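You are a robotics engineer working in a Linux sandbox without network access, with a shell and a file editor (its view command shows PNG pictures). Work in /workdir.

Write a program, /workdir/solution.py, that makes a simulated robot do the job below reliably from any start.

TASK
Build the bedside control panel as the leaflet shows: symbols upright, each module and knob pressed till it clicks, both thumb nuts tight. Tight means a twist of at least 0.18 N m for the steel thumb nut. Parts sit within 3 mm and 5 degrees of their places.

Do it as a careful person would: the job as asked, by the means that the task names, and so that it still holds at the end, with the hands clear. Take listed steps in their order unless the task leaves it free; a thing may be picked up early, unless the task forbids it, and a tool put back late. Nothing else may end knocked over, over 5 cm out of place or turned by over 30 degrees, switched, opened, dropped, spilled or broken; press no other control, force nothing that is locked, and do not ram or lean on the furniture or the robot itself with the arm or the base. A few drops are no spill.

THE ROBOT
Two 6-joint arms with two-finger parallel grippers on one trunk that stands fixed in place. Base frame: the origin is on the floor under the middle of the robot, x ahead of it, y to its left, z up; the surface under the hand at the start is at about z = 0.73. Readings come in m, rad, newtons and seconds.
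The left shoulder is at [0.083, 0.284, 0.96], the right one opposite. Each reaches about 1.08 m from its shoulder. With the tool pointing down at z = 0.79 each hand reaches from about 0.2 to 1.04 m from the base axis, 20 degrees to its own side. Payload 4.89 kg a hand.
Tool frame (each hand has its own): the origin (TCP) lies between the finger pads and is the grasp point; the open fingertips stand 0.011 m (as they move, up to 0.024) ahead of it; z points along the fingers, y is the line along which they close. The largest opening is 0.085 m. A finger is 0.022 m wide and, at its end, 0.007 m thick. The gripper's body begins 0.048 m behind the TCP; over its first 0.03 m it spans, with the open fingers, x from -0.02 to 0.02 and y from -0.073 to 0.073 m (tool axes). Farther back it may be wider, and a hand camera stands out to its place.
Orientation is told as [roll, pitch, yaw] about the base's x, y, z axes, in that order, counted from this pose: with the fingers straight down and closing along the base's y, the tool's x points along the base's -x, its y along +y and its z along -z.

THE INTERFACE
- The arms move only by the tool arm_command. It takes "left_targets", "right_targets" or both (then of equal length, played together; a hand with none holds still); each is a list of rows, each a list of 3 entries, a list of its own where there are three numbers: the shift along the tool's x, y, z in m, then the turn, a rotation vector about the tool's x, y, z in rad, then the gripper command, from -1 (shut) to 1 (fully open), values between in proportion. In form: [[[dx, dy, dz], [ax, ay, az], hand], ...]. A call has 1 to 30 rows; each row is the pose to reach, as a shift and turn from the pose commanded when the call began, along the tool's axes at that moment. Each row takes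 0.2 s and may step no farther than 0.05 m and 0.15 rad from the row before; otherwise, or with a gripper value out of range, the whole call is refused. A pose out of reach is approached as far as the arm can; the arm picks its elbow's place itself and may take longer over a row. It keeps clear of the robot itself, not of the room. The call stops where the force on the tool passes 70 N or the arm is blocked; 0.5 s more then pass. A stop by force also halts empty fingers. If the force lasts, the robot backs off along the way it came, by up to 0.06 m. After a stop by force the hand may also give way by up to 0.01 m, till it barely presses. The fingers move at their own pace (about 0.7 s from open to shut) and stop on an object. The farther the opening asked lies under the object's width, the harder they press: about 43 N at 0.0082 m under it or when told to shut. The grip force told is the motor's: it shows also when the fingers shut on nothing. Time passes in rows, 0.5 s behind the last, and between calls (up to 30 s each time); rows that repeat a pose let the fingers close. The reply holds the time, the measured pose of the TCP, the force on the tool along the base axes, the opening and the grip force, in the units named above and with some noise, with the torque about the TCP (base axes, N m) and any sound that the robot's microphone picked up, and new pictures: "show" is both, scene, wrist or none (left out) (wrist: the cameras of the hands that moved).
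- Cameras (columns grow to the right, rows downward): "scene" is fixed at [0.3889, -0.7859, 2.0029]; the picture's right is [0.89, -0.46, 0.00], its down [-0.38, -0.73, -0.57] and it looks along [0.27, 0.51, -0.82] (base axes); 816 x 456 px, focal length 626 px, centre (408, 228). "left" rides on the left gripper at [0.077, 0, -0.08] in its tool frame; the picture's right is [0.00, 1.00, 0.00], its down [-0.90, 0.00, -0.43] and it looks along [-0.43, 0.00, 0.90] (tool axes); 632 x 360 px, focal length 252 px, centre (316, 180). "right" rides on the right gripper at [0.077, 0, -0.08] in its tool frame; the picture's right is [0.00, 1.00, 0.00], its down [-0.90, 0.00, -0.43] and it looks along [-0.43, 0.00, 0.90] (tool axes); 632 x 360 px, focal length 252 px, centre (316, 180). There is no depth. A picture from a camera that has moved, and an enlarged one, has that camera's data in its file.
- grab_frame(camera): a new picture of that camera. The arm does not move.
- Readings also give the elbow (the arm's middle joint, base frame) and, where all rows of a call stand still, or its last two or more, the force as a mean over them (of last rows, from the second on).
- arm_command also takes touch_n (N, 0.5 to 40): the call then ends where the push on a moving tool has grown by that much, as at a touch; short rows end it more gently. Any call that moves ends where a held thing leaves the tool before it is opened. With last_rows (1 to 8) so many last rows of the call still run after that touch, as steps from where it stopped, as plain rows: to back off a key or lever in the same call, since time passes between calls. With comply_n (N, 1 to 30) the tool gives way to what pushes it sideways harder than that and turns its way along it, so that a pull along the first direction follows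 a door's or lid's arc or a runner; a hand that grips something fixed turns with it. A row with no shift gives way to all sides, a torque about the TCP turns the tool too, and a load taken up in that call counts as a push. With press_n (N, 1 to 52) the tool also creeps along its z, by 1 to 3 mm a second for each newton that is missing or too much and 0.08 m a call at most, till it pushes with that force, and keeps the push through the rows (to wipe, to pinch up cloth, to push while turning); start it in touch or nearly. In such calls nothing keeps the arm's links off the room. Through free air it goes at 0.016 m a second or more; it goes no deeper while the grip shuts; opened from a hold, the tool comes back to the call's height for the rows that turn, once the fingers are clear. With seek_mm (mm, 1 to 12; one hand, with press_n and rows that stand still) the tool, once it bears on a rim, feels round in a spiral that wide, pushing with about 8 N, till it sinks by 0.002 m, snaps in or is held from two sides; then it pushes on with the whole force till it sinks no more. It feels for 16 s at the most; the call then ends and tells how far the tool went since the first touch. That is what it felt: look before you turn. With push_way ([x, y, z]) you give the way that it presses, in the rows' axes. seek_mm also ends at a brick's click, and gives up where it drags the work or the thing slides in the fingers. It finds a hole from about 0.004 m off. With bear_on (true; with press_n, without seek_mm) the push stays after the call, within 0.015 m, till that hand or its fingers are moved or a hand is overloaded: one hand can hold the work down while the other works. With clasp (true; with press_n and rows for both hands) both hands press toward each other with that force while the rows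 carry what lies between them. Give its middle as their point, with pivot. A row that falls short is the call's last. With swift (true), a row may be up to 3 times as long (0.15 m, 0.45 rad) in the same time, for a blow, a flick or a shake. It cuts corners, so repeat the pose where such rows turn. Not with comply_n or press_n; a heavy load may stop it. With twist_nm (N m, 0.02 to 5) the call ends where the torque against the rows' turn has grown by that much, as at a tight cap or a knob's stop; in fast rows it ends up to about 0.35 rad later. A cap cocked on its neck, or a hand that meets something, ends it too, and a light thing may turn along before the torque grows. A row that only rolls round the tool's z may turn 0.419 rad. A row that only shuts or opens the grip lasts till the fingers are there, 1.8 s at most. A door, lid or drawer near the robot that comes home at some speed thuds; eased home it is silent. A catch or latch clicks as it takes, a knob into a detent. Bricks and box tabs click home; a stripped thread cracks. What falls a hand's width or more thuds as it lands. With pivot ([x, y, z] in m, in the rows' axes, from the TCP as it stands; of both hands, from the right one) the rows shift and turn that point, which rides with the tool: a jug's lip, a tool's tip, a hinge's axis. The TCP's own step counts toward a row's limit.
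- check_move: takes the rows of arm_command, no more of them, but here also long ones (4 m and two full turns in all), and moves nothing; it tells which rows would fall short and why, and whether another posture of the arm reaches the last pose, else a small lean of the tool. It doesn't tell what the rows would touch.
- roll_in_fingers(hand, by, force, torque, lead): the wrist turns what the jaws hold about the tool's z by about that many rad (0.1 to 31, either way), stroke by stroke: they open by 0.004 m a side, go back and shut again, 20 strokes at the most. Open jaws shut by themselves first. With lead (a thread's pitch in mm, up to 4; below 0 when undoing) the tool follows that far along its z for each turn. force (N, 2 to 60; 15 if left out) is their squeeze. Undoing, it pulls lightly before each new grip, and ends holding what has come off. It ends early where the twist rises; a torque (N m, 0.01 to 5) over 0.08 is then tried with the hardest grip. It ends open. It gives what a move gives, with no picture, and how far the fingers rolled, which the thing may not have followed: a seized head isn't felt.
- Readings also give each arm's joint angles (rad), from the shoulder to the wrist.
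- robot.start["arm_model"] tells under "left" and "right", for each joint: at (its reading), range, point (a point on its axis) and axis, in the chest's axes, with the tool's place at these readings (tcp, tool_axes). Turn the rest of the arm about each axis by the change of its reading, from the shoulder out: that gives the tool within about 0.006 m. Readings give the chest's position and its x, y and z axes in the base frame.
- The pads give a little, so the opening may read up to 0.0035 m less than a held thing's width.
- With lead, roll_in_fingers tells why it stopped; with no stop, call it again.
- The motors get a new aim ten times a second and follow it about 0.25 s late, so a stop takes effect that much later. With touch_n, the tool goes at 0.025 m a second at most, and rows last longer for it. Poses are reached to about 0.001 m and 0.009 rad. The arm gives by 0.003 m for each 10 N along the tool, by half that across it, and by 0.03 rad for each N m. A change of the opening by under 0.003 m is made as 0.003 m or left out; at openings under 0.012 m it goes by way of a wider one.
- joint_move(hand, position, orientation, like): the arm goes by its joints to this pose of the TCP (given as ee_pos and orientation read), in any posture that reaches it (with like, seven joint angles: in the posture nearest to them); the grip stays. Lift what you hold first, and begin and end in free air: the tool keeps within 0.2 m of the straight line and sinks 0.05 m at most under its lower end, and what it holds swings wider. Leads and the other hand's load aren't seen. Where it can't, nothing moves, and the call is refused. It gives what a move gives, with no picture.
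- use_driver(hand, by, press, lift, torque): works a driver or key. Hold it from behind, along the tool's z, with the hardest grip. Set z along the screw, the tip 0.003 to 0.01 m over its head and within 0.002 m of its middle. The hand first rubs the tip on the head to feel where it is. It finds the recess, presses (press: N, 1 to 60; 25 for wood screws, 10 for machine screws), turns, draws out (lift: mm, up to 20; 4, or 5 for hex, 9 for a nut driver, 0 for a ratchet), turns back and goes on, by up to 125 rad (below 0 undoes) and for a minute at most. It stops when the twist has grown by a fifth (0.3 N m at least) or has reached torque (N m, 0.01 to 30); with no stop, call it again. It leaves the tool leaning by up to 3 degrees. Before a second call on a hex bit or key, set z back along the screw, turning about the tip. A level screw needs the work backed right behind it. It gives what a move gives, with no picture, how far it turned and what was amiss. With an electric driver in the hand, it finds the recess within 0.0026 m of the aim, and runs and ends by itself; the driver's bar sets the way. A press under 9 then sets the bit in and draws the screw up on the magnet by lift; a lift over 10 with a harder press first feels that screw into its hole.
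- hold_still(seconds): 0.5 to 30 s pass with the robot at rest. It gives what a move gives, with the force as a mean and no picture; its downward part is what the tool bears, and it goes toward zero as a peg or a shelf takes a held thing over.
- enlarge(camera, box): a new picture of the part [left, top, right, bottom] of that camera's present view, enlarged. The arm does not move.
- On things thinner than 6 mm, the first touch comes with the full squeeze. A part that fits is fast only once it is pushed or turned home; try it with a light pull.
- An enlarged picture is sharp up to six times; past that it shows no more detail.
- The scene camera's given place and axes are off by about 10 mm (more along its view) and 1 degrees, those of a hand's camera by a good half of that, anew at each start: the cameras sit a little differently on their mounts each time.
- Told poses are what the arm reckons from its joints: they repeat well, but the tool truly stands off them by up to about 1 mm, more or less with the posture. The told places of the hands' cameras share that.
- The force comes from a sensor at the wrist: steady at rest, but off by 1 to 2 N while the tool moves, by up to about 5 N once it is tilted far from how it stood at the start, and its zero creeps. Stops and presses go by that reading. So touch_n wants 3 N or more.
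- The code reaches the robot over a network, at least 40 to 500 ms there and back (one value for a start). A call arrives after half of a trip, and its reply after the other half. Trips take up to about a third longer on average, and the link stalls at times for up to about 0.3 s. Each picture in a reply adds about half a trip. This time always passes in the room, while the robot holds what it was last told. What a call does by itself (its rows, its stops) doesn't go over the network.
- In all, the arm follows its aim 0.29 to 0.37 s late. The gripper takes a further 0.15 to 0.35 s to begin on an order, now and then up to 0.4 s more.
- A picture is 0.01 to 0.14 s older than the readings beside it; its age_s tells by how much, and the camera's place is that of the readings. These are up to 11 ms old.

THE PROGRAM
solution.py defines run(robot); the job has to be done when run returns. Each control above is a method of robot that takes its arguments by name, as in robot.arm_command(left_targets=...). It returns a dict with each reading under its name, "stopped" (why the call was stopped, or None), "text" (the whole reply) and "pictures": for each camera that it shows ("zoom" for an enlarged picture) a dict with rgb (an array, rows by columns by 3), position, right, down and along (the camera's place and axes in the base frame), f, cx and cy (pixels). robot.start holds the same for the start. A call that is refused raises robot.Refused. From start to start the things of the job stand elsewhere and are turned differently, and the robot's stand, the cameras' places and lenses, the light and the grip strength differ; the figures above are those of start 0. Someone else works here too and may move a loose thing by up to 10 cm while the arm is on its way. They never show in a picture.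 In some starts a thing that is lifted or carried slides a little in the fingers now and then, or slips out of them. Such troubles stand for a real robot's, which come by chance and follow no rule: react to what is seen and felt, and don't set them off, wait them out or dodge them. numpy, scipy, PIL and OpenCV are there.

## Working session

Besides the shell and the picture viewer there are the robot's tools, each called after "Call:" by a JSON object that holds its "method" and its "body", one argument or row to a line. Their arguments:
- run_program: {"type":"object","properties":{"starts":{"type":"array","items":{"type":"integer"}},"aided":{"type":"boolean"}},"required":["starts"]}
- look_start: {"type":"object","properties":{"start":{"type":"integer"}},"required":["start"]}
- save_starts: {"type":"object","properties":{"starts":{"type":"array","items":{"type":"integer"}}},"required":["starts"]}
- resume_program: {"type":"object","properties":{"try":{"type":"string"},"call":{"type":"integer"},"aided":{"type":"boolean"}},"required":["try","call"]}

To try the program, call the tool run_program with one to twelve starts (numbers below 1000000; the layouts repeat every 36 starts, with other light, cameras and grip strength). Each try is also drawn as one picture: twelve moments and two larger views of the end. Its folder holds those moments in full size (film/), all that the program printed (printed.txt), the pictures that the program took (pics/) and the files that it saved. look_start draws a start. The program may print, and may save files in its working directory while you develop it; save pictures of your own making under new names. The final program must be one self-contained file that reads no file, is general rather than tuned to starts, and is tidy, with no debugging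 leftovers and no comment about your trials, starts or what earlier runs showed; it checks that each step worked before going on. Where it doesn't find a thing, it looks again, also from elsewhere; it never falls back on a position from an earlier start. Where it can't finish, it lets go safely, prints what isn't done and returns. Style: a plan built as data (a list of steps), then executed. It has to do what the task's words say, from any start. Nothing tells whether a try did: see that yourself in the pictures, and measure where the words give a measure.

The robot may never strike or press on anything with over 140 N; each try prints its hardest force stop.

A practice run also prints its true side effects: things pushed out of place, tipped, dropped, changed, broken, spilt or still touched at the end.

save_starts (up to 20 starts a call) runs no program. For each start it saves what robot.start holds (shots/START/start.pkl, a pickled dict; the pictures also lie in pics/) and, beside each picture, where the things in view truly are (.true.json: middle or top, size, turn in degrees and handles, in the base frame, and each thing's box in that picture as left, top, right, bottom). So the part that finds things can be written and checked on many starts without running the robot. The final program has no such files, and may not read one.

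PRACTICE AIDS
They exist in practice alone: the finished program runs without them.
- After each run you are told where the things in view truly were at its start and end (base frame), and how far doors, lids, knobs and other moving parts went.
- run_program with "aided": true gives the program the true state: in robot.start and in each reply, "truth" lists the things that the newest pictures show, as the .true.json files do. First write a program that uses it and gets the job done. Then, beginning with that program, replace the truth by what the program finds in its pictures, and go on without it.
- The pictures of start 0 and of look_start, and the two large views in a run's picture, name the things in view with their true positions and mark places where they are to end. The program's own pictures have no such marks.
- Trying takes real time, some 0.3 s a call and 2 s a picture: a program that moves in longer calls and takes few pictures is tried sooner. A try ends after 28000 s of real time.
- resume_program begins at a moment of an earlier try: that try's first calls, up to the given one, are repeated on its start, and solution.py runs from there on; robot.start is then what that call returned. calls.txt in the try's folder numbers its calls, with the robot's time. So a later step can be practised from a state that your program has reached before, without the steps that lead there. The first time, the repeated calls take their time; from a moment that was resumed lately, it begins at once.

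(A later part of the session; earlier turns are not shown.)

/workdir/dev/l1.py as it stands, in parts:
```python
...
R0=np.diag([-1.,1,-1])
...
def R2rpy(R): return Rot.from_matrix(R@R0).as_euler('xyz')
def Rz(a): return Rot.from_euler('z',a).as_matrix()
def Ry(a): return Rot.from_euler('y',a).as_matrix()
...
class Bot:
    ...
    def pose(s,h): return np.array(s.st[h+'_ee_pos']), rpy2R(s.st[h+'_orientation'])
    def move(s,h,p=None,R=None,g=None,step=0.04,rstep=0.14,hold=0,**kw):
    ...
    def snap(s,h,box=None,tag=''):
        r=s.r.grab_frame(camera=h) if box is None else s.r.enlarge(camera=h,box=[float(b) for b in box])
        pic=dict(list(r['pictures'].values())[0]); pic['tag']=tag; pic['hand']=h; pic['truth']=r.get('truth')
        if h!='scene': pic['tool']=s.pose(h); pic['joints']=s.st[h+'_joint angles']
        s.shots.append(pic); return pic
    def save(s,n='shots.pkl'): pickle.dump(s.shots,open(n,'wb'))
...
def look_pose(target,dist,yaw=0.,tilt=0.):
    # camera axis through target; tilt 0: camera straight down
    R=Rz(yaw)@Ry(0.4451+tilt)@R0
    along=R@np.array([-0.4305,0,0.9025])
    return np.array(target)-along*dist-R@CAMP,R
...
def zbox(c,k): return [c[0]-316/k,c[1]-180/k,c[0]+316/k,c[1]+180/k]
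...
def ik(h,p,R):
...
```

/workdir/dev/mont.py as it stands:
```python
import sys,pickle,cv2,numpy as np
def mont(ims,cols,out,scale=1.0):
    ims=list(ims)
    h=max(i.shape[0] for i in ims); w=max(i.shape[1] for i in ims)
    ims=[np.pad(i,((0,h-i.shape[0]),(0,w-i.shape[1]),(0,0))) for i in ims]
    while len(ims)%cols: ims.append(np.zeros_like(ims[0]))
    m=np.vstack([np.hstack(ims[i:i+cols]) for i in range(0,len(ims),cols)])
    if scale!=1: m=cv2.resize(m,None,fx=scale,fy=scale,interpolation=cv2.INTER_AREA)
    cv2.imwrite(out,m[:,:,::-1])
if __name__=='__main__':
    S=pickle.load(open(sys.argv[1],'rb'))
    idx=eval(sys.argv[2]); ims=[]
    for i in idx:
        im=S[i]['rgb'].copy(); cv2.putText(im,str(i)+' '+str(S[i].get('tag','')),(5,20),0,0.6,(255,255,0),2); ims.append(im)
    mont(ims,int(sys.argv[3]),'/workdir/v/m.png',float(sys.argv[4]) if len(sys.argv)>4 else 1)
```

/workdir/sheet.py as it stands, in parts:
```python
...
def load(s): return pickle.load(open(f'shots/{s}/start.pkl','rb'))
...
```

View /workdir/v/m.png

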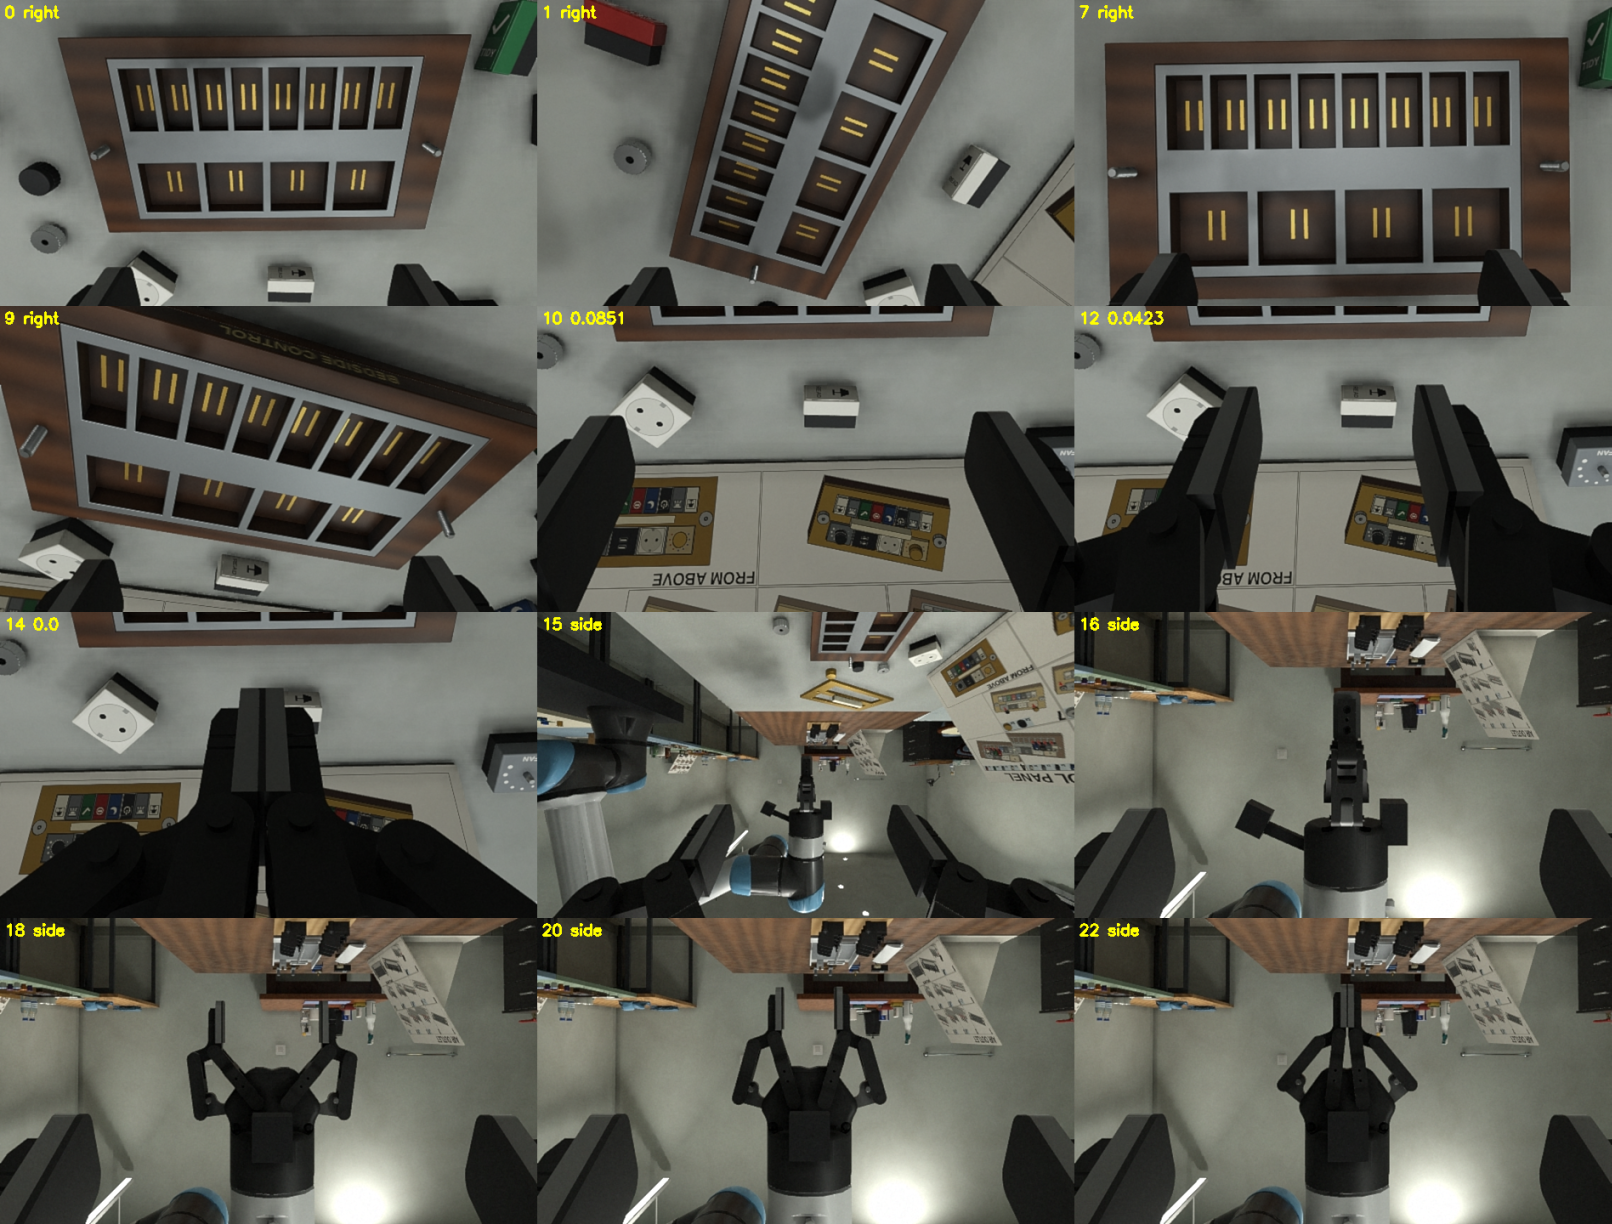

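```bash
cd /workdir; cat > dev/fit0.py <<'E'
import sys; sys.path.insert(0,'/workdir/dev')
from l1 import *
from scipy.optimize import least_squares
from scipy.ndimage import map_coordinates
class View:
    def __init__(s,pic):
        s.pic=pic; A=np.stack([pic['right'],pic['down'],pic['along']],1); s.A=Rot.from_matrix(A).as_matrix(); s.p=np.array(pic['position'])
        s.f=pic['f']; s.c=np.array([pic['cx'],pic['cy']]); s.rgb=pic['rgb']; s.g=cv2.GaussianBlur(pic['rgb'].astype(np.float32).mean(2),(0,0),0.7)
    def cam(s,m): return s.p+s.A@m[:3], s.A@Rot.from_rotvec(m[3:6]).as_matrix()
    def proj(s,P,m):
        p,A=s.cam(m); d=(P-p)@A; x=d[...,:2]/d[...,2:]
        if len(m)>6: x=x*(1+m[6]+m[7]*(x**2).sum(-1,keepdims=True))
        return s.c+s.f*x-0.5
def search(g,u,n,rad,pol=1,thr=4):
    k=np.arange(-rad,rad+0.01,0.5); xy=u[:,None]+k[None,:,None]*n[:,None]
    v=map_coordinates(g,[xy[...,1],xy[...,0]],order=1,mode='nearest')
    d=(v[:,2:]-v[:,:-2]); d=np.abs(d) if pol==0 else d*pol
    i=np.clip(d.argmax(1),1,d.shape[1]-2); r=np.arange(len(u))
    a,b,c=d[r,i-1],d[r,i],d[r,i+1]
    off=k[1:-1][i]+0.5*np.clip(0.5*(a-c)/np.minimum(a-2*b+c,-1e-6),-1,1)
    ok=(b>thr)&(u[:,0]>rad)&(u[:,1]>rad)&(u[:,0]<g.shape[1]-rad-1)&(u[:,1]<g.shape[0]-rad-1)
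    return off,ok
def rect(cx,cy,hx,hy,z,n=5,m=0.75):
    t=np.linspace(-m,m,n); o=np.ones(n); P=[];N=[]
    for (x,y,nx,ny) in ((o*hx,t*hy,1,0),(-o*hx,t*hy,-1,0),(t*hx,o*hy,0,1),(t*hx,-o*hy,0,-1)):
        P.append(np.stack([cx+x,cy+y,o*z],1)); N.append(np.tile([nx,ny,0.],(n,1)))
    return np.vstack(P),np.vstack(N)
def base_model(g):
    pitch,hs,hw,yr,hy,zf=g
    L=[rect((i-3.5)*pitch,-yr,hs,hy,zf) for i in range(8)]+[rect((i-1.5)*2*pitch,yr,hw,hy,zf) for i in range(4)]
    return np.vstack([l[0] for l in L]),np.vstack([l[1] for l in L])
def place(P,q): return P@Rz(q[2]).T+[q[0],q[1],0]
if __name__=='__main__':
    S=pickle.load(open('runs/007_start22/shots.pkl','rb'))
    for h in ('right','left'):
        V=[View(s) for s in S if s['tag']==h]
        x=np.r_[0.682,-0.068,-np.pi/2, 0.0255,0.0103,0.022,0.034,0.021,0.755, np.zeros(8)]
        for it,rad in enumerate((14,12,10,8,6,4,3,2,2)):
            obs=[]
            P,N=base_model(x[3:9]); Pw=place(P,x[:3]); Nw=N@Rz(x[2]).T
            for v in V:
                u=v.proj(Pw,x[9:]); t=v.proj(Pw+1e-3*np.cross(Nw,[0,0,1]),x[9:])-u; n=np.stack([t[:,1],-t[:,0]],1); n/=np.linalg.norm(n,axis=1,keepdims=True)
                n*=np.sign(((v.proj(Pw+1e-3*Nw,x[9:])-u)*n).sum(1))[:,None]
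                off,ok=search(v.g,u,n,rad,1,8); obs.append((u+off[:,None]*n,n,ok))
            def res(y):
                Pw=place(base_model(y[3:9])[0],y[:3])
                return np.concatenate([((v.proj(Pw,y[9:])-o[0])*o[1]).sum(1)[o[2]] for v,o in zip(V,obs)]+[y[15:]*(1e5 if it<6 else 1)])
            r=least_squares(res,x,loss='cauchy',f_scale=max(0.5,rad/6),x_scale=1e-3); x=r.x
            if it in (5,8): print(h,it,np.round(x[:9]*1000,2),np.round(x[9:]*1000,2),np.median(np.abs(r.fun)),len(r.fun))
        np.save(f'dev/m22{h}.npy',x)
        # per view shift
        for v,o in zip(V,obs):
            P=base_model(x[3:9])[0]
            rr=least_squares(lambda y:((v.proj(place(P,x[:3]+[y[0],y[1],y[3]])+[0,0,y[2]],x[9:])-o[0])*o[1]).sum(1)[o[2]],np.zeros(4),loss='cauchy',f_scale=.3,x_scale=1e-3)
            print(np.round(rr.x*1000,2),round(np.median(np.abs(rr.fun)),3))
E
python3 dev/fit0.py
```

```text
right 5 [  681.19   -67.64 -1568.89    25.49    10.64    22.61    34.      21.62
   754.91] [ 1.84 -1.94  6.76 -6.89  1.74  8.71 -0.    0.  ] 0.16399168039668044 2356
right 8 [  681.2    -67.64 -1569.19    25.49    10.64    22.61    34.      21.62
   754.92] [ 1.84 -1.93  6.78 -6.88  1.68  9.02 -0.25  0.93] 0.16209216393318437 2346
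[ 0.04 -0.04 -0.02  0.2 ] 0.111
[-0.05  0.02 -0.01  0.16] 0.109
[ 0.02 -0.    0.04  0.03] 0.103
[ 0.04  0.09 -0.14  0.17] 0.11
[-0.16  0.02 -0.06 -0.35] 0.123
[-0.01  0.01 -0.07  0.16] 0.135
[ 0.17 -0.09 -0.04 -0.6 ] 0.136
[ 0.02 -0.26  0.08  0.77] 0.171
[-0.1   0.14  0.26  1.17] 0.117
[-0.03  0.06  0.02 -0.96] 0.142
left 5 [  681.49   -68.27 -1570.07    25.46    10.64    22.59    33.95    21.59
   754.81] [-3.24  1.71 -1.95  1.77  0.86 -2.66 -0.    0.  ] 0.16531900399499064 2360
left 8 [  681.49   -68.27 -1570.02    25.47    10.64    22.59    33.96    21.59
   754.81] [-3.24  1.71 -1.62  1.73  0.88 -2.69 -1.73  0.96] 0.16461204906236376 2358
[-0.02 -0.13  0.03 -0.13] 0.114
[0.17 0.01 0.02 0.32] 0.101
[-0.12  0.12  0.15  0.46] 0.091
[ 0.01  0.08 -0.16  0.1 ] 0.095
[-0.1  -0.18 -0.2   0.12] 0.134
[ 0.04 -0.05  0.05  0.02] 0.114
[ 0.15  0.15 -0.29 -0.25] 0.141
[ 0.03 -0.09  0.02  0.61] 0.162
[-0.04  0.08  0.1   0.41] 0.081
[ 0.01  0.06 -0.03 -0.68] 0.146
```

```bash
cd /workdir; cat dev/l1.py > solution.py; cat >> solution.py <<'E'
def run(robot):
    b=Bot(robot)
    T=list(robot.start['truth'])+[dict(name='nut',centre=[0.559,-0.129,0.737],yaw=0),dict(name='nut',centre=[0.774,-0.269,0.737],yaw=0)]
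    def view(h,c,d,yaw,tilt,zoom,tag,t):
        yaw=(yaw+np.pi)%(2*np.pi)-np.pi
        p,R=look_pose(c,d,yaw,tilt); k=ik(h,p,R)
        if k is None or k[1]>0.805 or abs(k[0][6])>2.85 or p[2]<0.80 or p[0]>0.88: return
        q,Q=b.pose(h)
        y0=R2rpy(Q)[2]
        if abs(y0-yaw)>2.5: b.move(h,q+[0,0,0.02],Rz((y0+yaw)/2)@R0)
        b.move(h,p,R); r=b.move(h,p,R)
        s=b.snap(h,zbox((316,180),zoom),tag=tag); s['thing']=t
    b.move('right',[0.5,-0.5,1.05],R0)
    for h in ('left','right'):
        for t in T:
            c=t['centre']; y=np.radians(t['yaw'])
            if (c[1]>0)!=(h=='left') or 'base' in t['name']: continue
            if 'switch' in t['name']:
                for yaw,tilt in ((y,-0.9),(y,0),(y+np.pi,-0.7),(y+1.2,-0.7)): view(h,c,0.2,yaw,tilt,4.5,t['name'],t)
            elif 'module' in t['name']:
                for yaw,tilt in ((0,0),(0.5,-0.9),(-0.7,-0.9),(1.8,-0.9)): view(h,c,0.2,yaw,tilt,3.5,t['name'],t)
            elif 'plate' in t['name']:
                for yaw,tilt in ((y+1.57,0),(y+1.57,-0.8),(y,-0.7),(y-1.57,-0.7)): view(h,c,0.25,yaw,tilt,1.5,t['name'],t)
            else:
                for yaw,tilt in ((0,0),(0.5,-0.9),(-0.9,-0.9)): view(h,c,0.19,yaw,tilt,6,t['name'],t)
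        if h=='left': b.move('left',[0.5,0.5,1.05],R0)
    b.save()
E
```

```text
(no output)
```

Call:
{"method": "run_program", "body": {
  "starts": [22],
  "aided": true
}}

```text
start 22: the program ran to its end; ended at 307 s after 180 calls; force stops 0; side effects: none; picture: runs/008_start22/film.png
truly, at the start (base frame, m): bedside panel base middle [0.682, -0.068, 0.752], turned -90.0 degrees; face plate middle [0.734, -0.472, 0.743], turned -34.0 degrees; reading lamp switch middle [0.829, -0.046, 0.741], turned -3.0 degrees; ceiling light switch middle [0.467, 0.273, 0.741], turned 96.0 degrees; master switch middle [0.745, 0.229, 0.741], turned 147.0 degrees; night light switch middle [0.834, 0.269, 0.741], turned 73.0 degrees; privacy switch middle [0.543, -0.038, 0.741], turned -89.0 degrees; maid call switch middle [0.611, 0.106, 0.741], turned 81.0 degrees; ceiling light switch middle [0.534, 0.363, 0.741], turned -11.0 degrees; reading lamp switch middle [0.666, 0.159, 0.741], turned -73.0 degrees; thermostat module middle [0.726, 0.301, 0.748], turned 23.0 degrees; thermostat knob middle [0.659, -0.294, 0.738], turned 86.0 degrees; socket module middle [0.823, -0.189, 0.744], turned 44.0 degrees; charger module middle [0.57, 0.224, 0.744], turned 5.0 degrees; fan speed module middle [0.884, 0.152, 0.748], turned -88.0 degrees; fan speed knob middle [0.714, -0.259, 0.738], turned 130.0 degrees
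truly, at the end (base frame, m): bedside panel base middle [0.682, -0.068, 0.752], turned -90.0 degrees; face plate middle [0.734, -0.472, 0.743], turned -34.0 degrees; reading lamp switch middle [0.829, -0.046, 0.741], turned -3.0 degrees; ceiling light switch middle [0.467, 0.273, 0.741], turned 96.0 degrees; master switch middle [0.745, 0.229, 0.741], turned 147.0 degrees; night light switch middle [0.834, 0.269, 0.741], turned 73.0 degrees; privacy switch middle [0.543, -0.038, 0.741], turned -89.0 degrees; maid call switch middle [0.611, 0.106, 0.741], turned 81.0 degrees; ceiling light switch middle [0.534, 0.363, 0.741], turned -11.0 degrees; reading lamp switch middle [0.666, 0.159, 0.741], turned -73.0 degrees; thermostat module middle [0.726, 0.301, 0.748], turned 23.0 degrees; thermostat knob middle [0.659, -0.294, 0.738], turned 86.0 degrees; socket module middle [0.823, -0.189, 0.744], turned 44.0 degrees; charger module middle [0.57, 0.224, 0.744], turned 5.0 degrees; fan speed module middle [0.884, 0.152, 0.748], turned -88.0 degrees; fan speed knob middle [0.714, -0.259, 0.738], turned 130.0 degrees
```

```bash
cd /workdir; python3 - <<'E'
import pickle,sys,numpy as np,cv2
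sys.path.insert(0,'dev')
from mont import mont
S=pickle.load(open('runs/008_start22/shots.pkl','rb'))
print([(i,s['tag'][:6]) for i,s in enumerate(S)])
ims=[]
for i,s in enumerate(S):
    if 'switch' in s['tag']:
        im=np.clip(s['rgb'][:,136:496]*1.3,0,255).astype(np.uint8).copy(); cv2.putText(im,str(i)+s['tag'][:7],(5,20),0,0.7,(255,255,0),2); ims.append(im)
mont(ims,6,'v/m.png',0.75)
E
```

```text
[(0, 'ceilin'), (1, 'ceilin'), (2, 'ceilin'), (3, 'master'), (4, 'master'), (5, 'master'), (6, 'master'), (7, 'night '), (8, 'night '), (9, 'night '), (10, 'night '), (11, 'maid c'), (12, 'maid c'), (13, 'maid c'), (14, 'ceilin'), (15, 'ceilin'), (16, 'ceilin'), (17, 'readin'), (18, 'readin'), (19, 'readin'), (20, 'readin'), (21, 'thermo'), (22, 'thermo'), (23, 'thermo'), (24, 'thermo'), (25, 'charge'), (26, 'charge'), (27, 'charge'), (28, 'charge'), (29, 'fan sp'), (30, 'fan sp'), (31, 'face p'), (32, 'face p'), (33, 'face p'), (34, 'face p'), (35, 'readin'), (36, 'readin'), (37, 'privac'), (38, 'privac'), (39, 'privac'), (40, 'privac'), (41, 'thermo'), (42, 'thermo'), (43, 'thermo'), (44, 'socket'), (45, 'socket'), (46, 'socket'), (47, 'fan sp'), (48, 'fan sp'), (49, 'fan sp'), (50, 'nut'), (51, 'nut'), (52, 'nut'), (53, 'nut'), (54, 'nut'), (55, 'nut')]
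```

View /workdir/v/m.png

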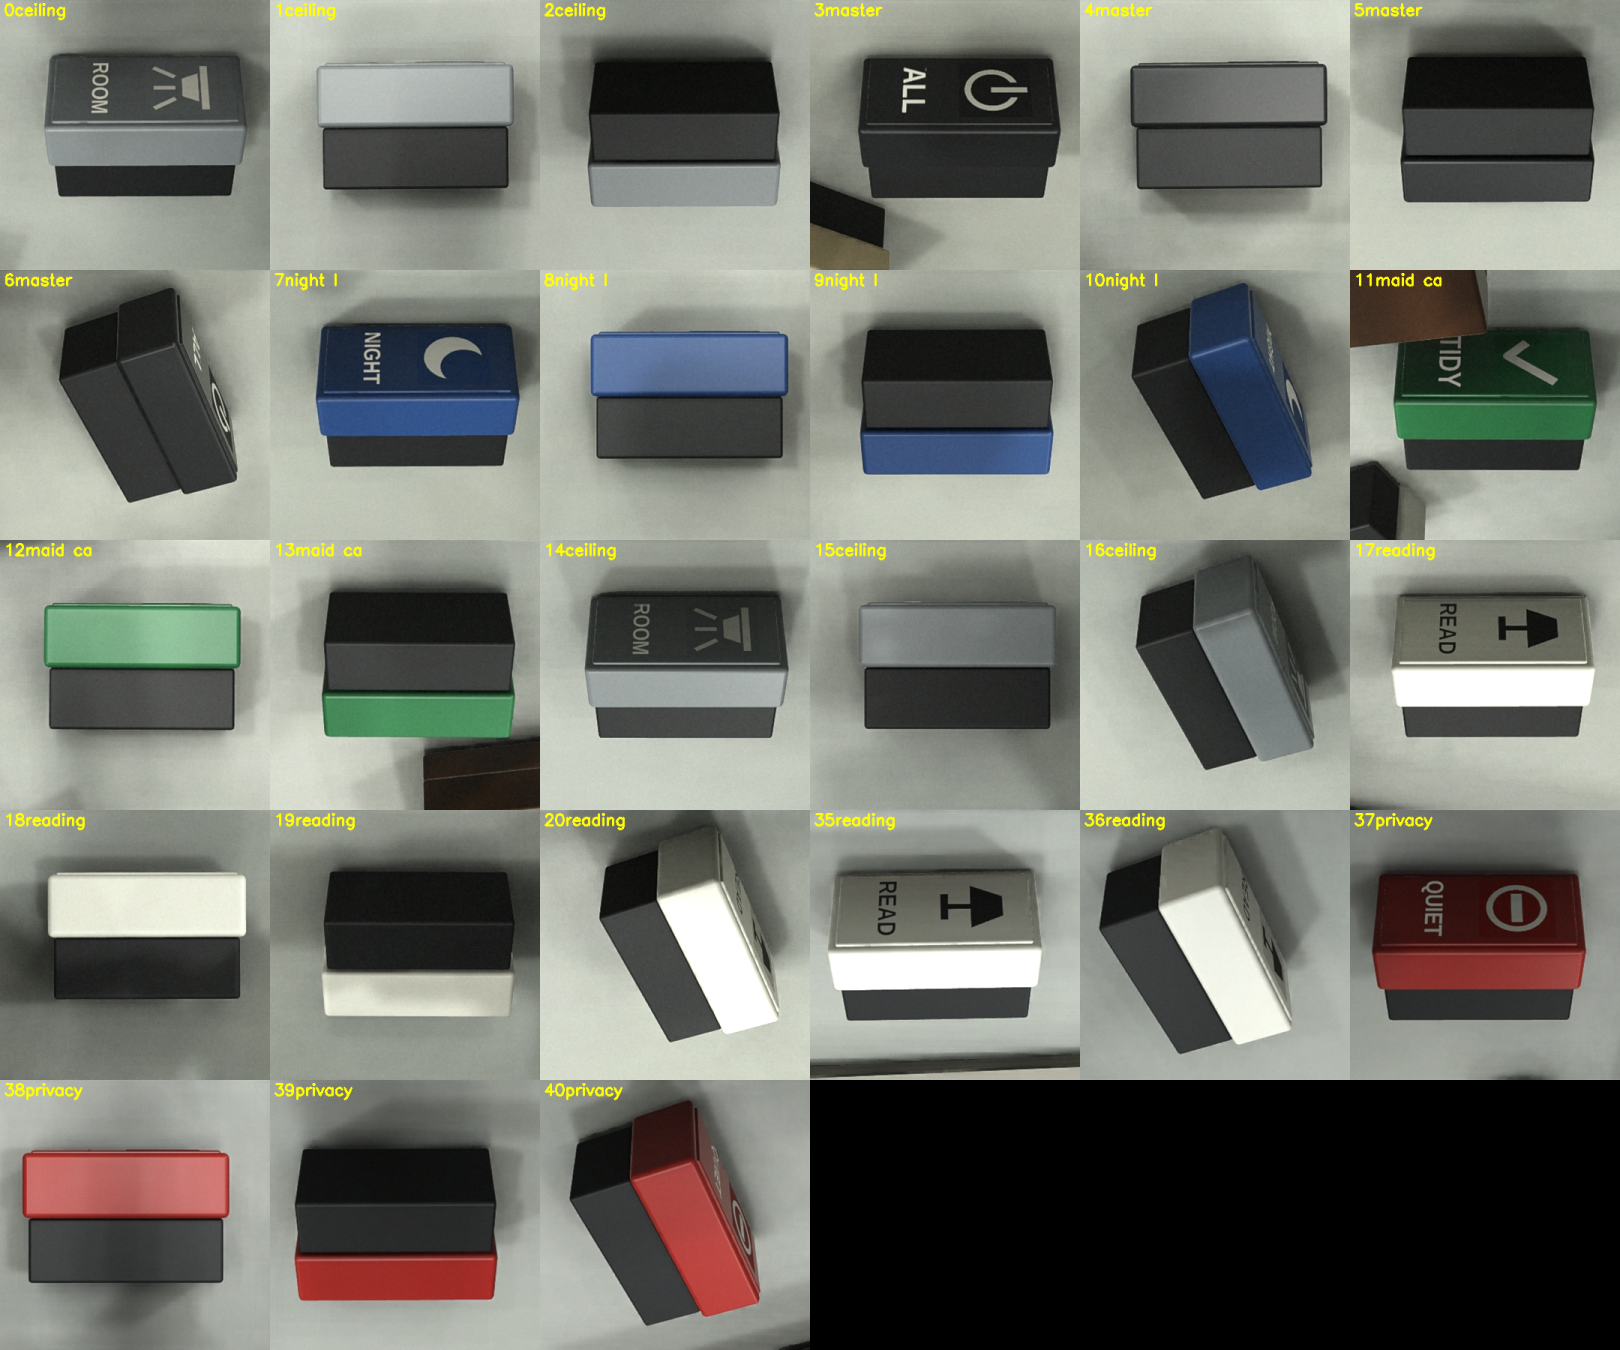

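```bash
cd /workdir; cat > dev/fit1.py <<'E'
from fit0 import *
UP=np.array([0,0,1.])
def box(w,l,z0,z1,r=0,x=0,y=0): return (np.array([[-w,-l],[w,-l],[w,l],[-w,l]])/2+[x,y],z0,z1,r)
def disc(d,z0,z1,r=0,x=0,y=0,n=32):
    a=np.arange(n)*2*np.pi/n; return (np.stack([np.cos(a),np.sin(a)],1)*d/2/math.cos(math.pi/n)+[x,y],z0,z1,r)
class Solid:
    def __init__(s,prisms,k=8):
        P=[];A=[];B=[];Rr=[];Sm=[];s.planes=[];Id=[]
        for j,(o,z0,z1,r) in enumerate(prisms):
            o3=np.c_[o,np.zeros(len(o))]; t=np.roll(o3,-1,0)-o3; n=np.cross(t,UP); n/=np.linalg.norm(n,axis=1,keepdims=True)
            rnd=len(o)>4
            s.planes.append((np.vstack([n,UP,-UP]),np.r_[(n*o3).sum(1),z1,-z0]))
            for i in range(len(o)):
                for f in ([.5] if rnd else np.linspace(.12,.88,k)):
                    for z,nz in ((z0,-UP),(z1,UP)):
                        P.append(o3[i]+f*t[i]+z*UP);A.append(n[i]);B.append(nz);Rr.append(r);Sm.append(False);Id.append(j)
                for f in np.linspace(.2,.8,4):
                    P.append(o3[i]+(z0+f*(z1-z0))*UP);A.append(n[i-1]);B.append(n[i]);Rr.append(0 if rnd else r);Sm.append(rnd);Id.append(j)
        s.A=np.array(A);s.B=np.array(B);s.r=np.array(Rr)[:,None];s.sm=np.array(Sm);s.id=np.array(Id)
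        s.P=np.array(P)-s.r*(s.A+s.B); s.T=np.cross(s.A,s.B); s.T/=np.linalg.norm(s.T,axis=1,keepdims=True)
    def pts(s,cam):
        v=cam-s.P; a=(s.A*v).sum(1,keepdims=True); b=(s.B*v).sum(1,keepdims=True); sil=(a>0)!=(b>0)
        m=np.where(sil,np.abs(b)*s.A+np.abs(a)*s.B,s.A+s.B); m/=np.linalg.norm(m,axis=1,keepdims=True)
        return s.P+s.r*m,sil[:,0],((a>0)&(b>0))[:,0]&~s.sm
    def hidden(s,P,cam):
        h=np.zeros(len(P),bool)
        for j,(n,d) in enumerate(s.planes):
            a=P@n.T-d; b=(cam-P)@n.T; t=-a/np.where(np.abs(b)<1e-9,1e-9,b)
            lo=np.where(b<0,t,0).max(1); hi=np.where(b>=0,t,1).min(1)
            h|=(hi>lo+1e-4)&(s.id!=j)
        return h
def fit(views,mounts,make,x,pose,rads=(16,12,8,5,3,3),crease=False,draw=None):
    x=np.array(x,float)
    for rad in rads:
        obs=[]; so=make(x)
        for i,(v,m) in enumerate(zip(views,mounts)):
            R,t=pose(x,i); cam=R.T@(v.cam(m)[0]-t); P,sil,cr=so.pts(cam); k=(sil|(cr&crease))&~so.hidden(P,cam)
            u=v.proj(P@R.T+t,m); tt=v.proj((P+1e-3*so.T)@R.T+t,m)-u; n=np.stack([tt[:,1],-tt[:,0]],1); n/=np.linalg.norm(n,axis=1,keepdims=True)
            off,ok=search(v.g,u,n,rad,0,2); obs.append((u+off[:,None]*n,n,ok&k,cam,u))
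        def res(y):
            so=make(y); out=[]
            for i,(v,m,o) in enumerate(zip(views,mounts,obs)):
                R,t=pose(y,i); out.append(((v.proj(so.pts(o[3])[0]@R.T+t,m)-o[0])*o[1]).sum(1)[o[2]])
            return np.concatenate(out+[(y-x)*100])
        r=least_squares(res,x,loss='cauchy',f_scale=max(0.6,rad/5),x_scale=1e-3,max_nfev=6); x=r.x
    if draw is not None:
        for v,o in zip(views,obs):
            im=v.rgb.copy()
            for u in o[4][o[2]]: cv2.circle(im,(int(u[0]*16),int(u[1]*16)),20,(255,0,255),-1,cv2.LINE_AA,4)
            draw.append(im)
    return x,np.median(np.abs(r.fun))
E
cat > dev/geo.py <<'E'
from fit1 import *
from mont import mont
np.set_printoptions(suppress=True,linewidth=200)
S=pickle.load(open('/workdir/runs/008_start22/shots.pkl','rb'))
M={h:np.load(f'/workdir/dev/m22{h}.npy')[9:] for h in ('left','right')}
G={}
for s in S: G.setdefault((s['tag'],tuple(s['thing']['centre'])),[]).append(s)
D=[]
for (name,c),L in G.items():
    V=[View(s) for s in L]; ms=[M[s['hand']] for s in L]; yaw=np.radians(L[0]['thing']['yaw']); d=[]
    if 'switch' in name:
        if len(L)<4: continue
        make=lambda x:Solid([box(x[4],x[5],-x[6],0,.0005),box(x[7],x[8],0,x[9],.001)])
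        pose=lambda x,i:(Rz(x[3])@Ry(-np.pi/2),x[:3]); x=[*c,yaw,.020,.042,.014,.022,.044,.014]
    elif 'module' in name:
        if len(L)<3: continue
        sh=[1] if ('therm' in name or 'fan' in name) else []
        make=lambda x:Solid([box(x[4],x[5],-x[6],0,.0005),box(x[7],x[8],0,x[9],.001)]+[disc(x[10],x[9],x[11],.0005,x[12],x[13]) for _ in sh])
        pose=lambda x,i:(Rz(x[3]),x[:3]); x=[*c[:2],.744,yaw,.044,.042,.014,.048,.044,.014,.005,.023,0,0]
    elif 'plate' in name: continue
    else:
        make=lambda x:Solid([disc(x[3],0,x[4],.0008)]); pose=lambda x,i:(np.eye(3),x[:3]); x=[*c[:2],.73,.025,2*(c[2]-.73)]
    x,e=fit(V,ms,make,x,pose,draw=d,crease='switch' not in name and 'module' not in name); print(name,c,np.round(x*1000,2),round(e,2)); D+=[i[:,116:516] for i in d[1:3]]
mont(D[8:],6,'/workdir/v/m.png',.65)
E
cd dev; python3 geo.py
```

```text
master switch (0.745, 0.229, 0.741) [ 743.98  228.57  740.61 2565.53   20.06   41.82   13.57   20.5    44.25   14.91] 0.44
night light switch (0.834, 0.269, 0.741) [ 834.    268.39  740.5  1270.07   20.32   41.91   13.56   22.41   43.74   14.71] 0.56
reading lamp switch (0.666, 0.159, 0.741) [  666.     159.     741.   -1274.09    20.      42.      14.      22.      44.      14.  ] 1.93
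thermostat module (0.726, 0.301, 0.748) [726.   301.   744.   401.43  44.    42.    14.    48.    44.    14.     5.    23.     0.     0.  ] 2.02
charger module (0.57, 0.224, 0.744) [569.77 223.36 743.43  87.25  44.1   42.02  13.95  48.12  44.3   13.83   5.    23.     0.     0.  ] 1.13
privacy switch (0.543, -0.038, 0.741) [  542.4    -37.66   740.3  -1563.7     21.04    42.02    13.8     22.72    44.46    13.55] 0.63
thermostat knob (0.659, -0.294, 0.738) [ 657.89 -293.79  727.29   24.51   17.53] 0.84
socket module (0.823, -0.189, 0.744) [ 822.99 -188.32  742.75  764.01   43.96   41.66   13.79   47.12   44.03   14.38    5.     23.      0.      0.  ] 0.35
fan speed knob (0.714, -0.259, 0.738) [ 713.7  -258.8   728.41   25.19   16.25] 0.85
nut (0.559, -0.129, 0.737) [ 557.81 -128.44  732.74   25.49   10.59] 0.99
nut (0.774, -0.269, 0.737) [ 773.79 -269.59  728.81   25.38   14.21] 1.27
```

View /workdir/v/m.png

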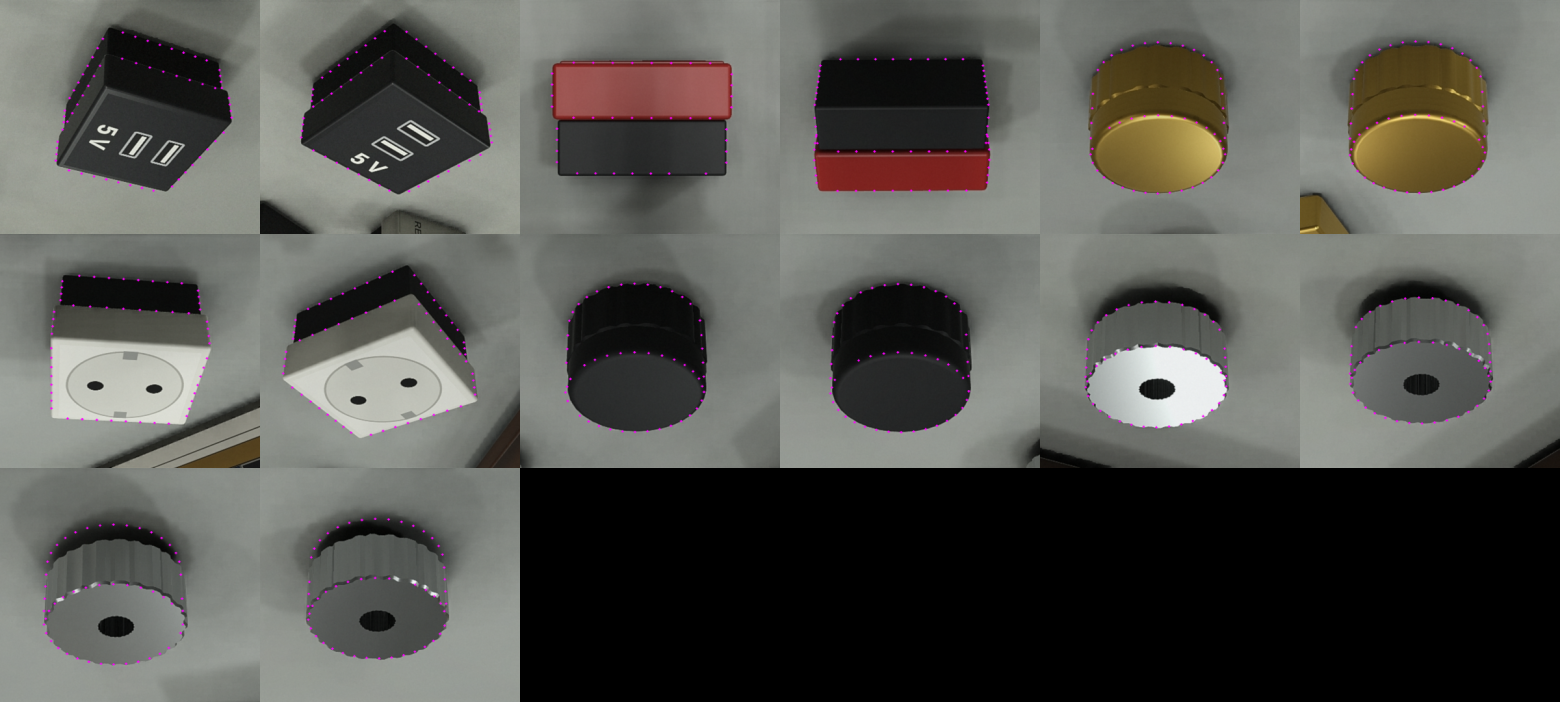

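```bash
cd /workdir; cat >> dev/l1.py <<'E'
def tip(w): return 0.0105+math.sqrt(0.05715**2-(w/2-0.0049)**2)-0.043
def G(w): return float(np.clip(w/0.085*2-1,-1,1))
def say(tag,r,h='right'):
    print(tag,r.get('stopped'),r.get(h+'_ee_pos'),r.get(h+'_ft_force'),r.get(h+'_torque'),r.get(h+'_width'),r.get(h+'_gripper_force'),[l for l in r['text'].split('\n') if not l.startswith(('left_','right_','chest','clock','right joints','left joints'))])
E
cat dev/l1.py > solution.py; cat >> solution.py <<'E'
def run(robot):
    b=Bot(robot); h='right'
    b.move('left',[0.5,0.5,1.05],R0)
    def go(p,R,**k):
        b.move(h,p,R,**k); return b.move(h,p,R)
    R=Rz(np.radians(43.8))@R0; c=np.array([0.823,-0.1883,0.758-0.011+tip(.044)])
    go(c+[0,0,.05],R,g=G(.06)); go(c,R); b.snap(h,zbox((316,240),3))
    say('grip',b.move(h,g=-1,hold=5)); b.snap(h,zbox((316,240),3))
    go(c+[0,0,.06],R); b.snap(h,zbox((316,240),3))
    R=Rz(-1.569)@R0; c=np.array([0.7152,-0.0421,c[2]+0.011])
    go(c+[0,0,.05],R); b.snap(h,zbox((316,220),2)); go(c+[0,0,.02],R); b.snap(h,zbox((316,220),2))
    r=b.move(h,c-[0,0,.003],R,step=0.002,touch_n=5); say('touch',r); print(c); print(r.keys())
    for i in range(3): say('press',b.move(h,hold=8,press_n=10+10*i))
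    b.snap(h,zbox((316,220),2))
    say('open',b.move(h,g=G(.05),hold=3)); go(c+[0,0,.08],R); b.snap(h,zbox((316,180),2))
    # flip
    yaw=-1.5637; c=np.array([0.5424,-0.0377,0.741])
    R=Rz(yaw)@Ry(-np.pi/4)@R0; t=R[:,2]; p=c-t*(tip(.044)-0.004)
    go(p-t*.05+[0,0,.04],R,g=G(.056)); go(p-t*.03,R); go(p,R); b.snap(h,zbox((316,240),3))
    say('grip',b.move(h,g=-1,hold=5)); b.snap(h,zbox((316,240),3))
    go(p+[0,0,.06],R); b.snap(h,zbox((316,240),3))
    R=Rz(yaw)@Ry(np.pi/4)@R0; t=R[:,2]; c=np.array([0.5424,-0.0377,0.744]); p=c-t*(tip(.044)-0.004)
    go(p+[0,0,.06],R); go(p+[0,0,.005],R); b.snap(h,zbox((316,240),3)); b.snap('scene',zbox(proj(robot.start['pictures']['scene'],c),5))
    say('touch',b.move(h,p-[0,0,.003],R,step=0.002,touch_n=4)); print(p)
    say('open',b.move(h,g=G(.056),hold=3)); go(p-t*.05,R)
    R=Rz(yaw)@R0; c=np.array([0.5424,-0.0377,0.758-0.011+tip(.044)])
    go(c+[0,0,.06],R); b.snap(h,zbox((316,180),3)); go(c,R)
    say('grip',b.move(h,g=-1,hold=5)); go(c+[0,0,.06],R); b.snap(h,zbox((316,240),3))
    R=Rz(-1.569)@R0; c=np.array([0.6472,-0.0676-0.01275,c[2]+0.011])
    go(c+[0,0,.05],R); b.snap(h,zbox((316,220),2)); go(c+[0,0,.02],R); b.snap(h,zbox((316,220),2))
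    r=b.move(h,c-[0,0,.003],R,step=0.002,touch_n=5); say('touch',r); print(c)
    for i in range(3): say('press',b.move(h,hold=8,press_n=6+6*i))
    say('open',b.move(h,g=G(.05),hold=3)); go(c+[0,0,.08],R); b.snap(h,zbox((316,180),2))
    b.save()
E
```

```text
(no output)
```

Call:
{"method": "run_program", "body": {
  "starts": [22]
}}

```text
start 22: the program ran to its end; ended at 107 s after 71 calls; force stops 0; side effects: none; picture: runs/009_start22/film.png
truly, at the start (base frame, m): bedside panel base middle [0.682, -0.068, 0.752], turned -90.0 degrees; face plate middle [0.734, -0.472, 0.743], turned -34.0 degrees; reading lamp switch middle [0.829, -0.046, 0.741], turned -3.0 degrees; ceiling light switch middle [0.467, 0.273, 0.741], turned 96.0 degrees; master switch middle [0.745, 0.229, 0.741], turned 147.0 degrees; night light switch middle [0.834, 0.269, 0.741], turned 73.0 degrees; privacy switch middle [0.543, -0.038, 0.741], turned -89.0 degrees; maid call switch middle [0.611, 0.106, 0.741], turned 81.0 degrees; ceiling light switch middle [0.534, 0.363, 0.741], turned -11.0 degrees; reading lamp switch middle [0.666, 0.159, 0.741], turned -73.0 degrees; thermostat module middle [0.726, 0.301, 0.748], turned 23.0 degrees; thermostat knob middle [0.659, -0.294, 0.738], turned 86.0 degrees; socket module middle [0.823, -0.189, 0.744], turned 44.0 degrees; charger module middle [0.57, 0.224, 0.744], turned 5.0 degrees; fan speed module middle [0.884, 0.152, 0.748], turned -88.0 degrees; fan speed knob middle [0.714, -0.259, 0.738], turned 130.0 degrees
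truly, at the end (base frame, m): bedside panel base middle [0.682, -0.068, 0.752], turned -90.0 degrees; face plate middle [0.734, -0.472, 0.743], turned -34.0 degrees; reading lamp switch middle [0.829, -0.046, 0.741], turned -3.0 degrees; ceiling light switch middle [0.467, 0.273, 0.741], turned 96.0 degrees; master switch middle [0.745, 0.229, 0.741], turned 147.0 degrees; night light switch middle [0.834, 0.269, 0.741], turned 73.0 degrees; privacy switch middle [0.542, -0.037, 0.744], turned -89.0 degrees; maid call switch middle [0.611, 0.106, 0.741], turned 81.0 degrees; ceiling light switch middle [0.534, 0.363, 0.741], turned -11.0 degrees; reading lamp switch middle [0.666, 0.159, 0.741], turned -73.0 degrees; thermostat module middle [0.726, 0.301, 0.748], turned 23.0 degrees; thermostat knob middle [0.659, -0.294, 0.738], turned 86.0 degrees; socket module middle [0.716, -0.042, 0.756], turned -90.0 degrees; charger module middle [0.57, 0.224, 0.744], turned 5.0 degrees; fan speed module middle [0.884, 0.152, 0.748], turned -88.0 degrees; fan speed knob middle [0.714, -0.259, 0.738], turned 130.0 degrees
t_orientation', 'left_ft_force', 'left_torque', 'left_width', 'left_gripper_force', 'left_joint angles', 'left_elbow', 'right_ee_pos', 'right_orientation', 'right_ft_force', 'right_torque', 'right_width', 'right_gripper_force', 'right_joint angles', 'right_elbow', "right joints allow a turn about the tool's z of", 'chest position', 'chest axes', 'stops so far', 'stopped in row 8 (right hand)', 'pictures'])
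press None [0.7159, -0.0426, 0.7859] [0.3, -2.7, 9.7] [-0.23, -0.06, -0.01] 0.0444 37.9 ['stops so far: 1']
press None [0.716, -0.043, 0.781] [-1.1, -4.6, 19.6] [-0.14, 0.3, 0.0] 0.0444 36.8 ['heard: snap', 'stops so far: 1']
press None [0.716, -0.043, 0.7809] [-3.8, -5.9, 29.4] [-0.15, 0.38, 0.0] 0.0444 37.7 ['stops so far: 1']
open None [0.716, -0.043, 0.7809] [-0.1, 0.1, 0.5] [-0.03, 0.0, 0.0] 0.05 0.0 ['stops so far: 1']
grip None [0.5424, -0.0244, 0.7539] [0.4, -0.2, 1.9] [-0.18, 0.02, 0.01] 0.0444 37.8 ['stops so far: 1']
touch stopped in row 5 (right hand): the force on the tool changed by as much as was asked; the commanded pose now lies on the row's line, as far along as the tool got [0.5424, -0.0501, 0.7575] [0.7, 1.9, 0.9] [-0.16, 0.03, 0.01] 0.0444 37.3 ['stops so far: 1', "stopped in row 5 (right hand): the force on the tool changed by as much as was asked; the commanded pose now lies on the row's line, as far along as the tool got"]
[ 0.54249048 -0.05045006  0.75675038]
open None [0.5423, -0.0501, 0.7575] [0.3, 1.7, 0.3] [-0.14, 0.03, -0.02] 0.056 0.0 ['stops so far: 1']
grip None [0.5424, -0.0376, 0.7687] [-0.2, -0.2, 0.0] [0.02, -0.03, 0.0] 0.0444 37.3 ['stops so far: 1']
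touch stopped in row 12 (right hand): the force on the tool changed by as much as was asked; the commanded pose now lies on the row's line, as far along as the tool got [0.6477, -0.0807, 0.7798] [0.1, -0.1, 0.5] [-0.01, 0.0, 0.02] 0.0 30.7 ['stops so far: 1', "stopped in row 12 (right hand): the force on the tool changed by as much as was asked; the commanded pose now lies on the row's line, as far along as the tool got"]
[ 0.6472     -0.08035     0.78003176]
press None [0.6477, -0.0807, 0.7798] [-1.9, -0.8, 6.8] [-0.03, 0.04, 0.0] 0.0 28.1 ['stops so far: 1']
press None [0.6477, -0.0807, 0.7797] [-3.2, -1.5, 11.1] [-0.05, 0.06, -0.01] 0.0 28.1 ['stops so far: 1']
press None [0.6477, -0.0807, 0.7797] [-4.9, -2.5, 17.7] [-0.04, 0.11, -0.01] 0.0 27.7 ['stops so far: 1']
open None [0.6482, -0.0805, 0.7795] [0.3, 0.2, 0.0] [-0.02, 0.02, -0.01] 0.0497 0.1 ['stops so far: 1']
```

```bash
cd /workdir; cut -c1-250 runs/009_start22/printed.txt | head -4; cat runs/009_start22/calls.txt | sed -n 52,64p; python3 dev/mont.py runs/009_start22/shots.pkl "[1,2,3,4,5,6,8,9,10,11,12,13,14,15,16]" 3 0.85
```

```text
grip None [0.8236, -0.1877, 0.7691] [0.0, 0.1, 2.0] [-0.16, -0.02, 0.01] 0.0444 37.6 ['stops so far: 1']
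touch stopped in row 8 (right hand): the force on the tool changed by as much as was asked; the commanded pose now lies on the row's line, as far along as the tool got [0.7159, -0.0428, 0.7905] [0.3, -0.2, 0.6] [-0.11, -0.08, 0.0] 0.0444 37.6 ['stops
[ 0.7152     -0.0421      0.78003176]
dict_keys(['stopped', 'text', 'clock', 'left_ee_pos', 'left_orientation', 'left_ft_force', 'left_torque', 'left_width', 'left_gripper_force', 'left_joint angles', 'left_elbow', 'right_ee_pos', 'right_orientation', 'right_ft_force', 'right_torque', 'r
52 76.4 s arm_command
53 77.5 s arm_command
54 80.3 s arm_command
55 81.9 s arm_command
56 83.1 s arm_command
57 83.3 s enlarge
58 85.0 s arm_command
59 86.1 s arm_command
60 86.5 s enlarge
61 87.7 s arm_command
62 88.9 s arm_command
63 89.2 s enlarge
64 92.8 s arm_command
```

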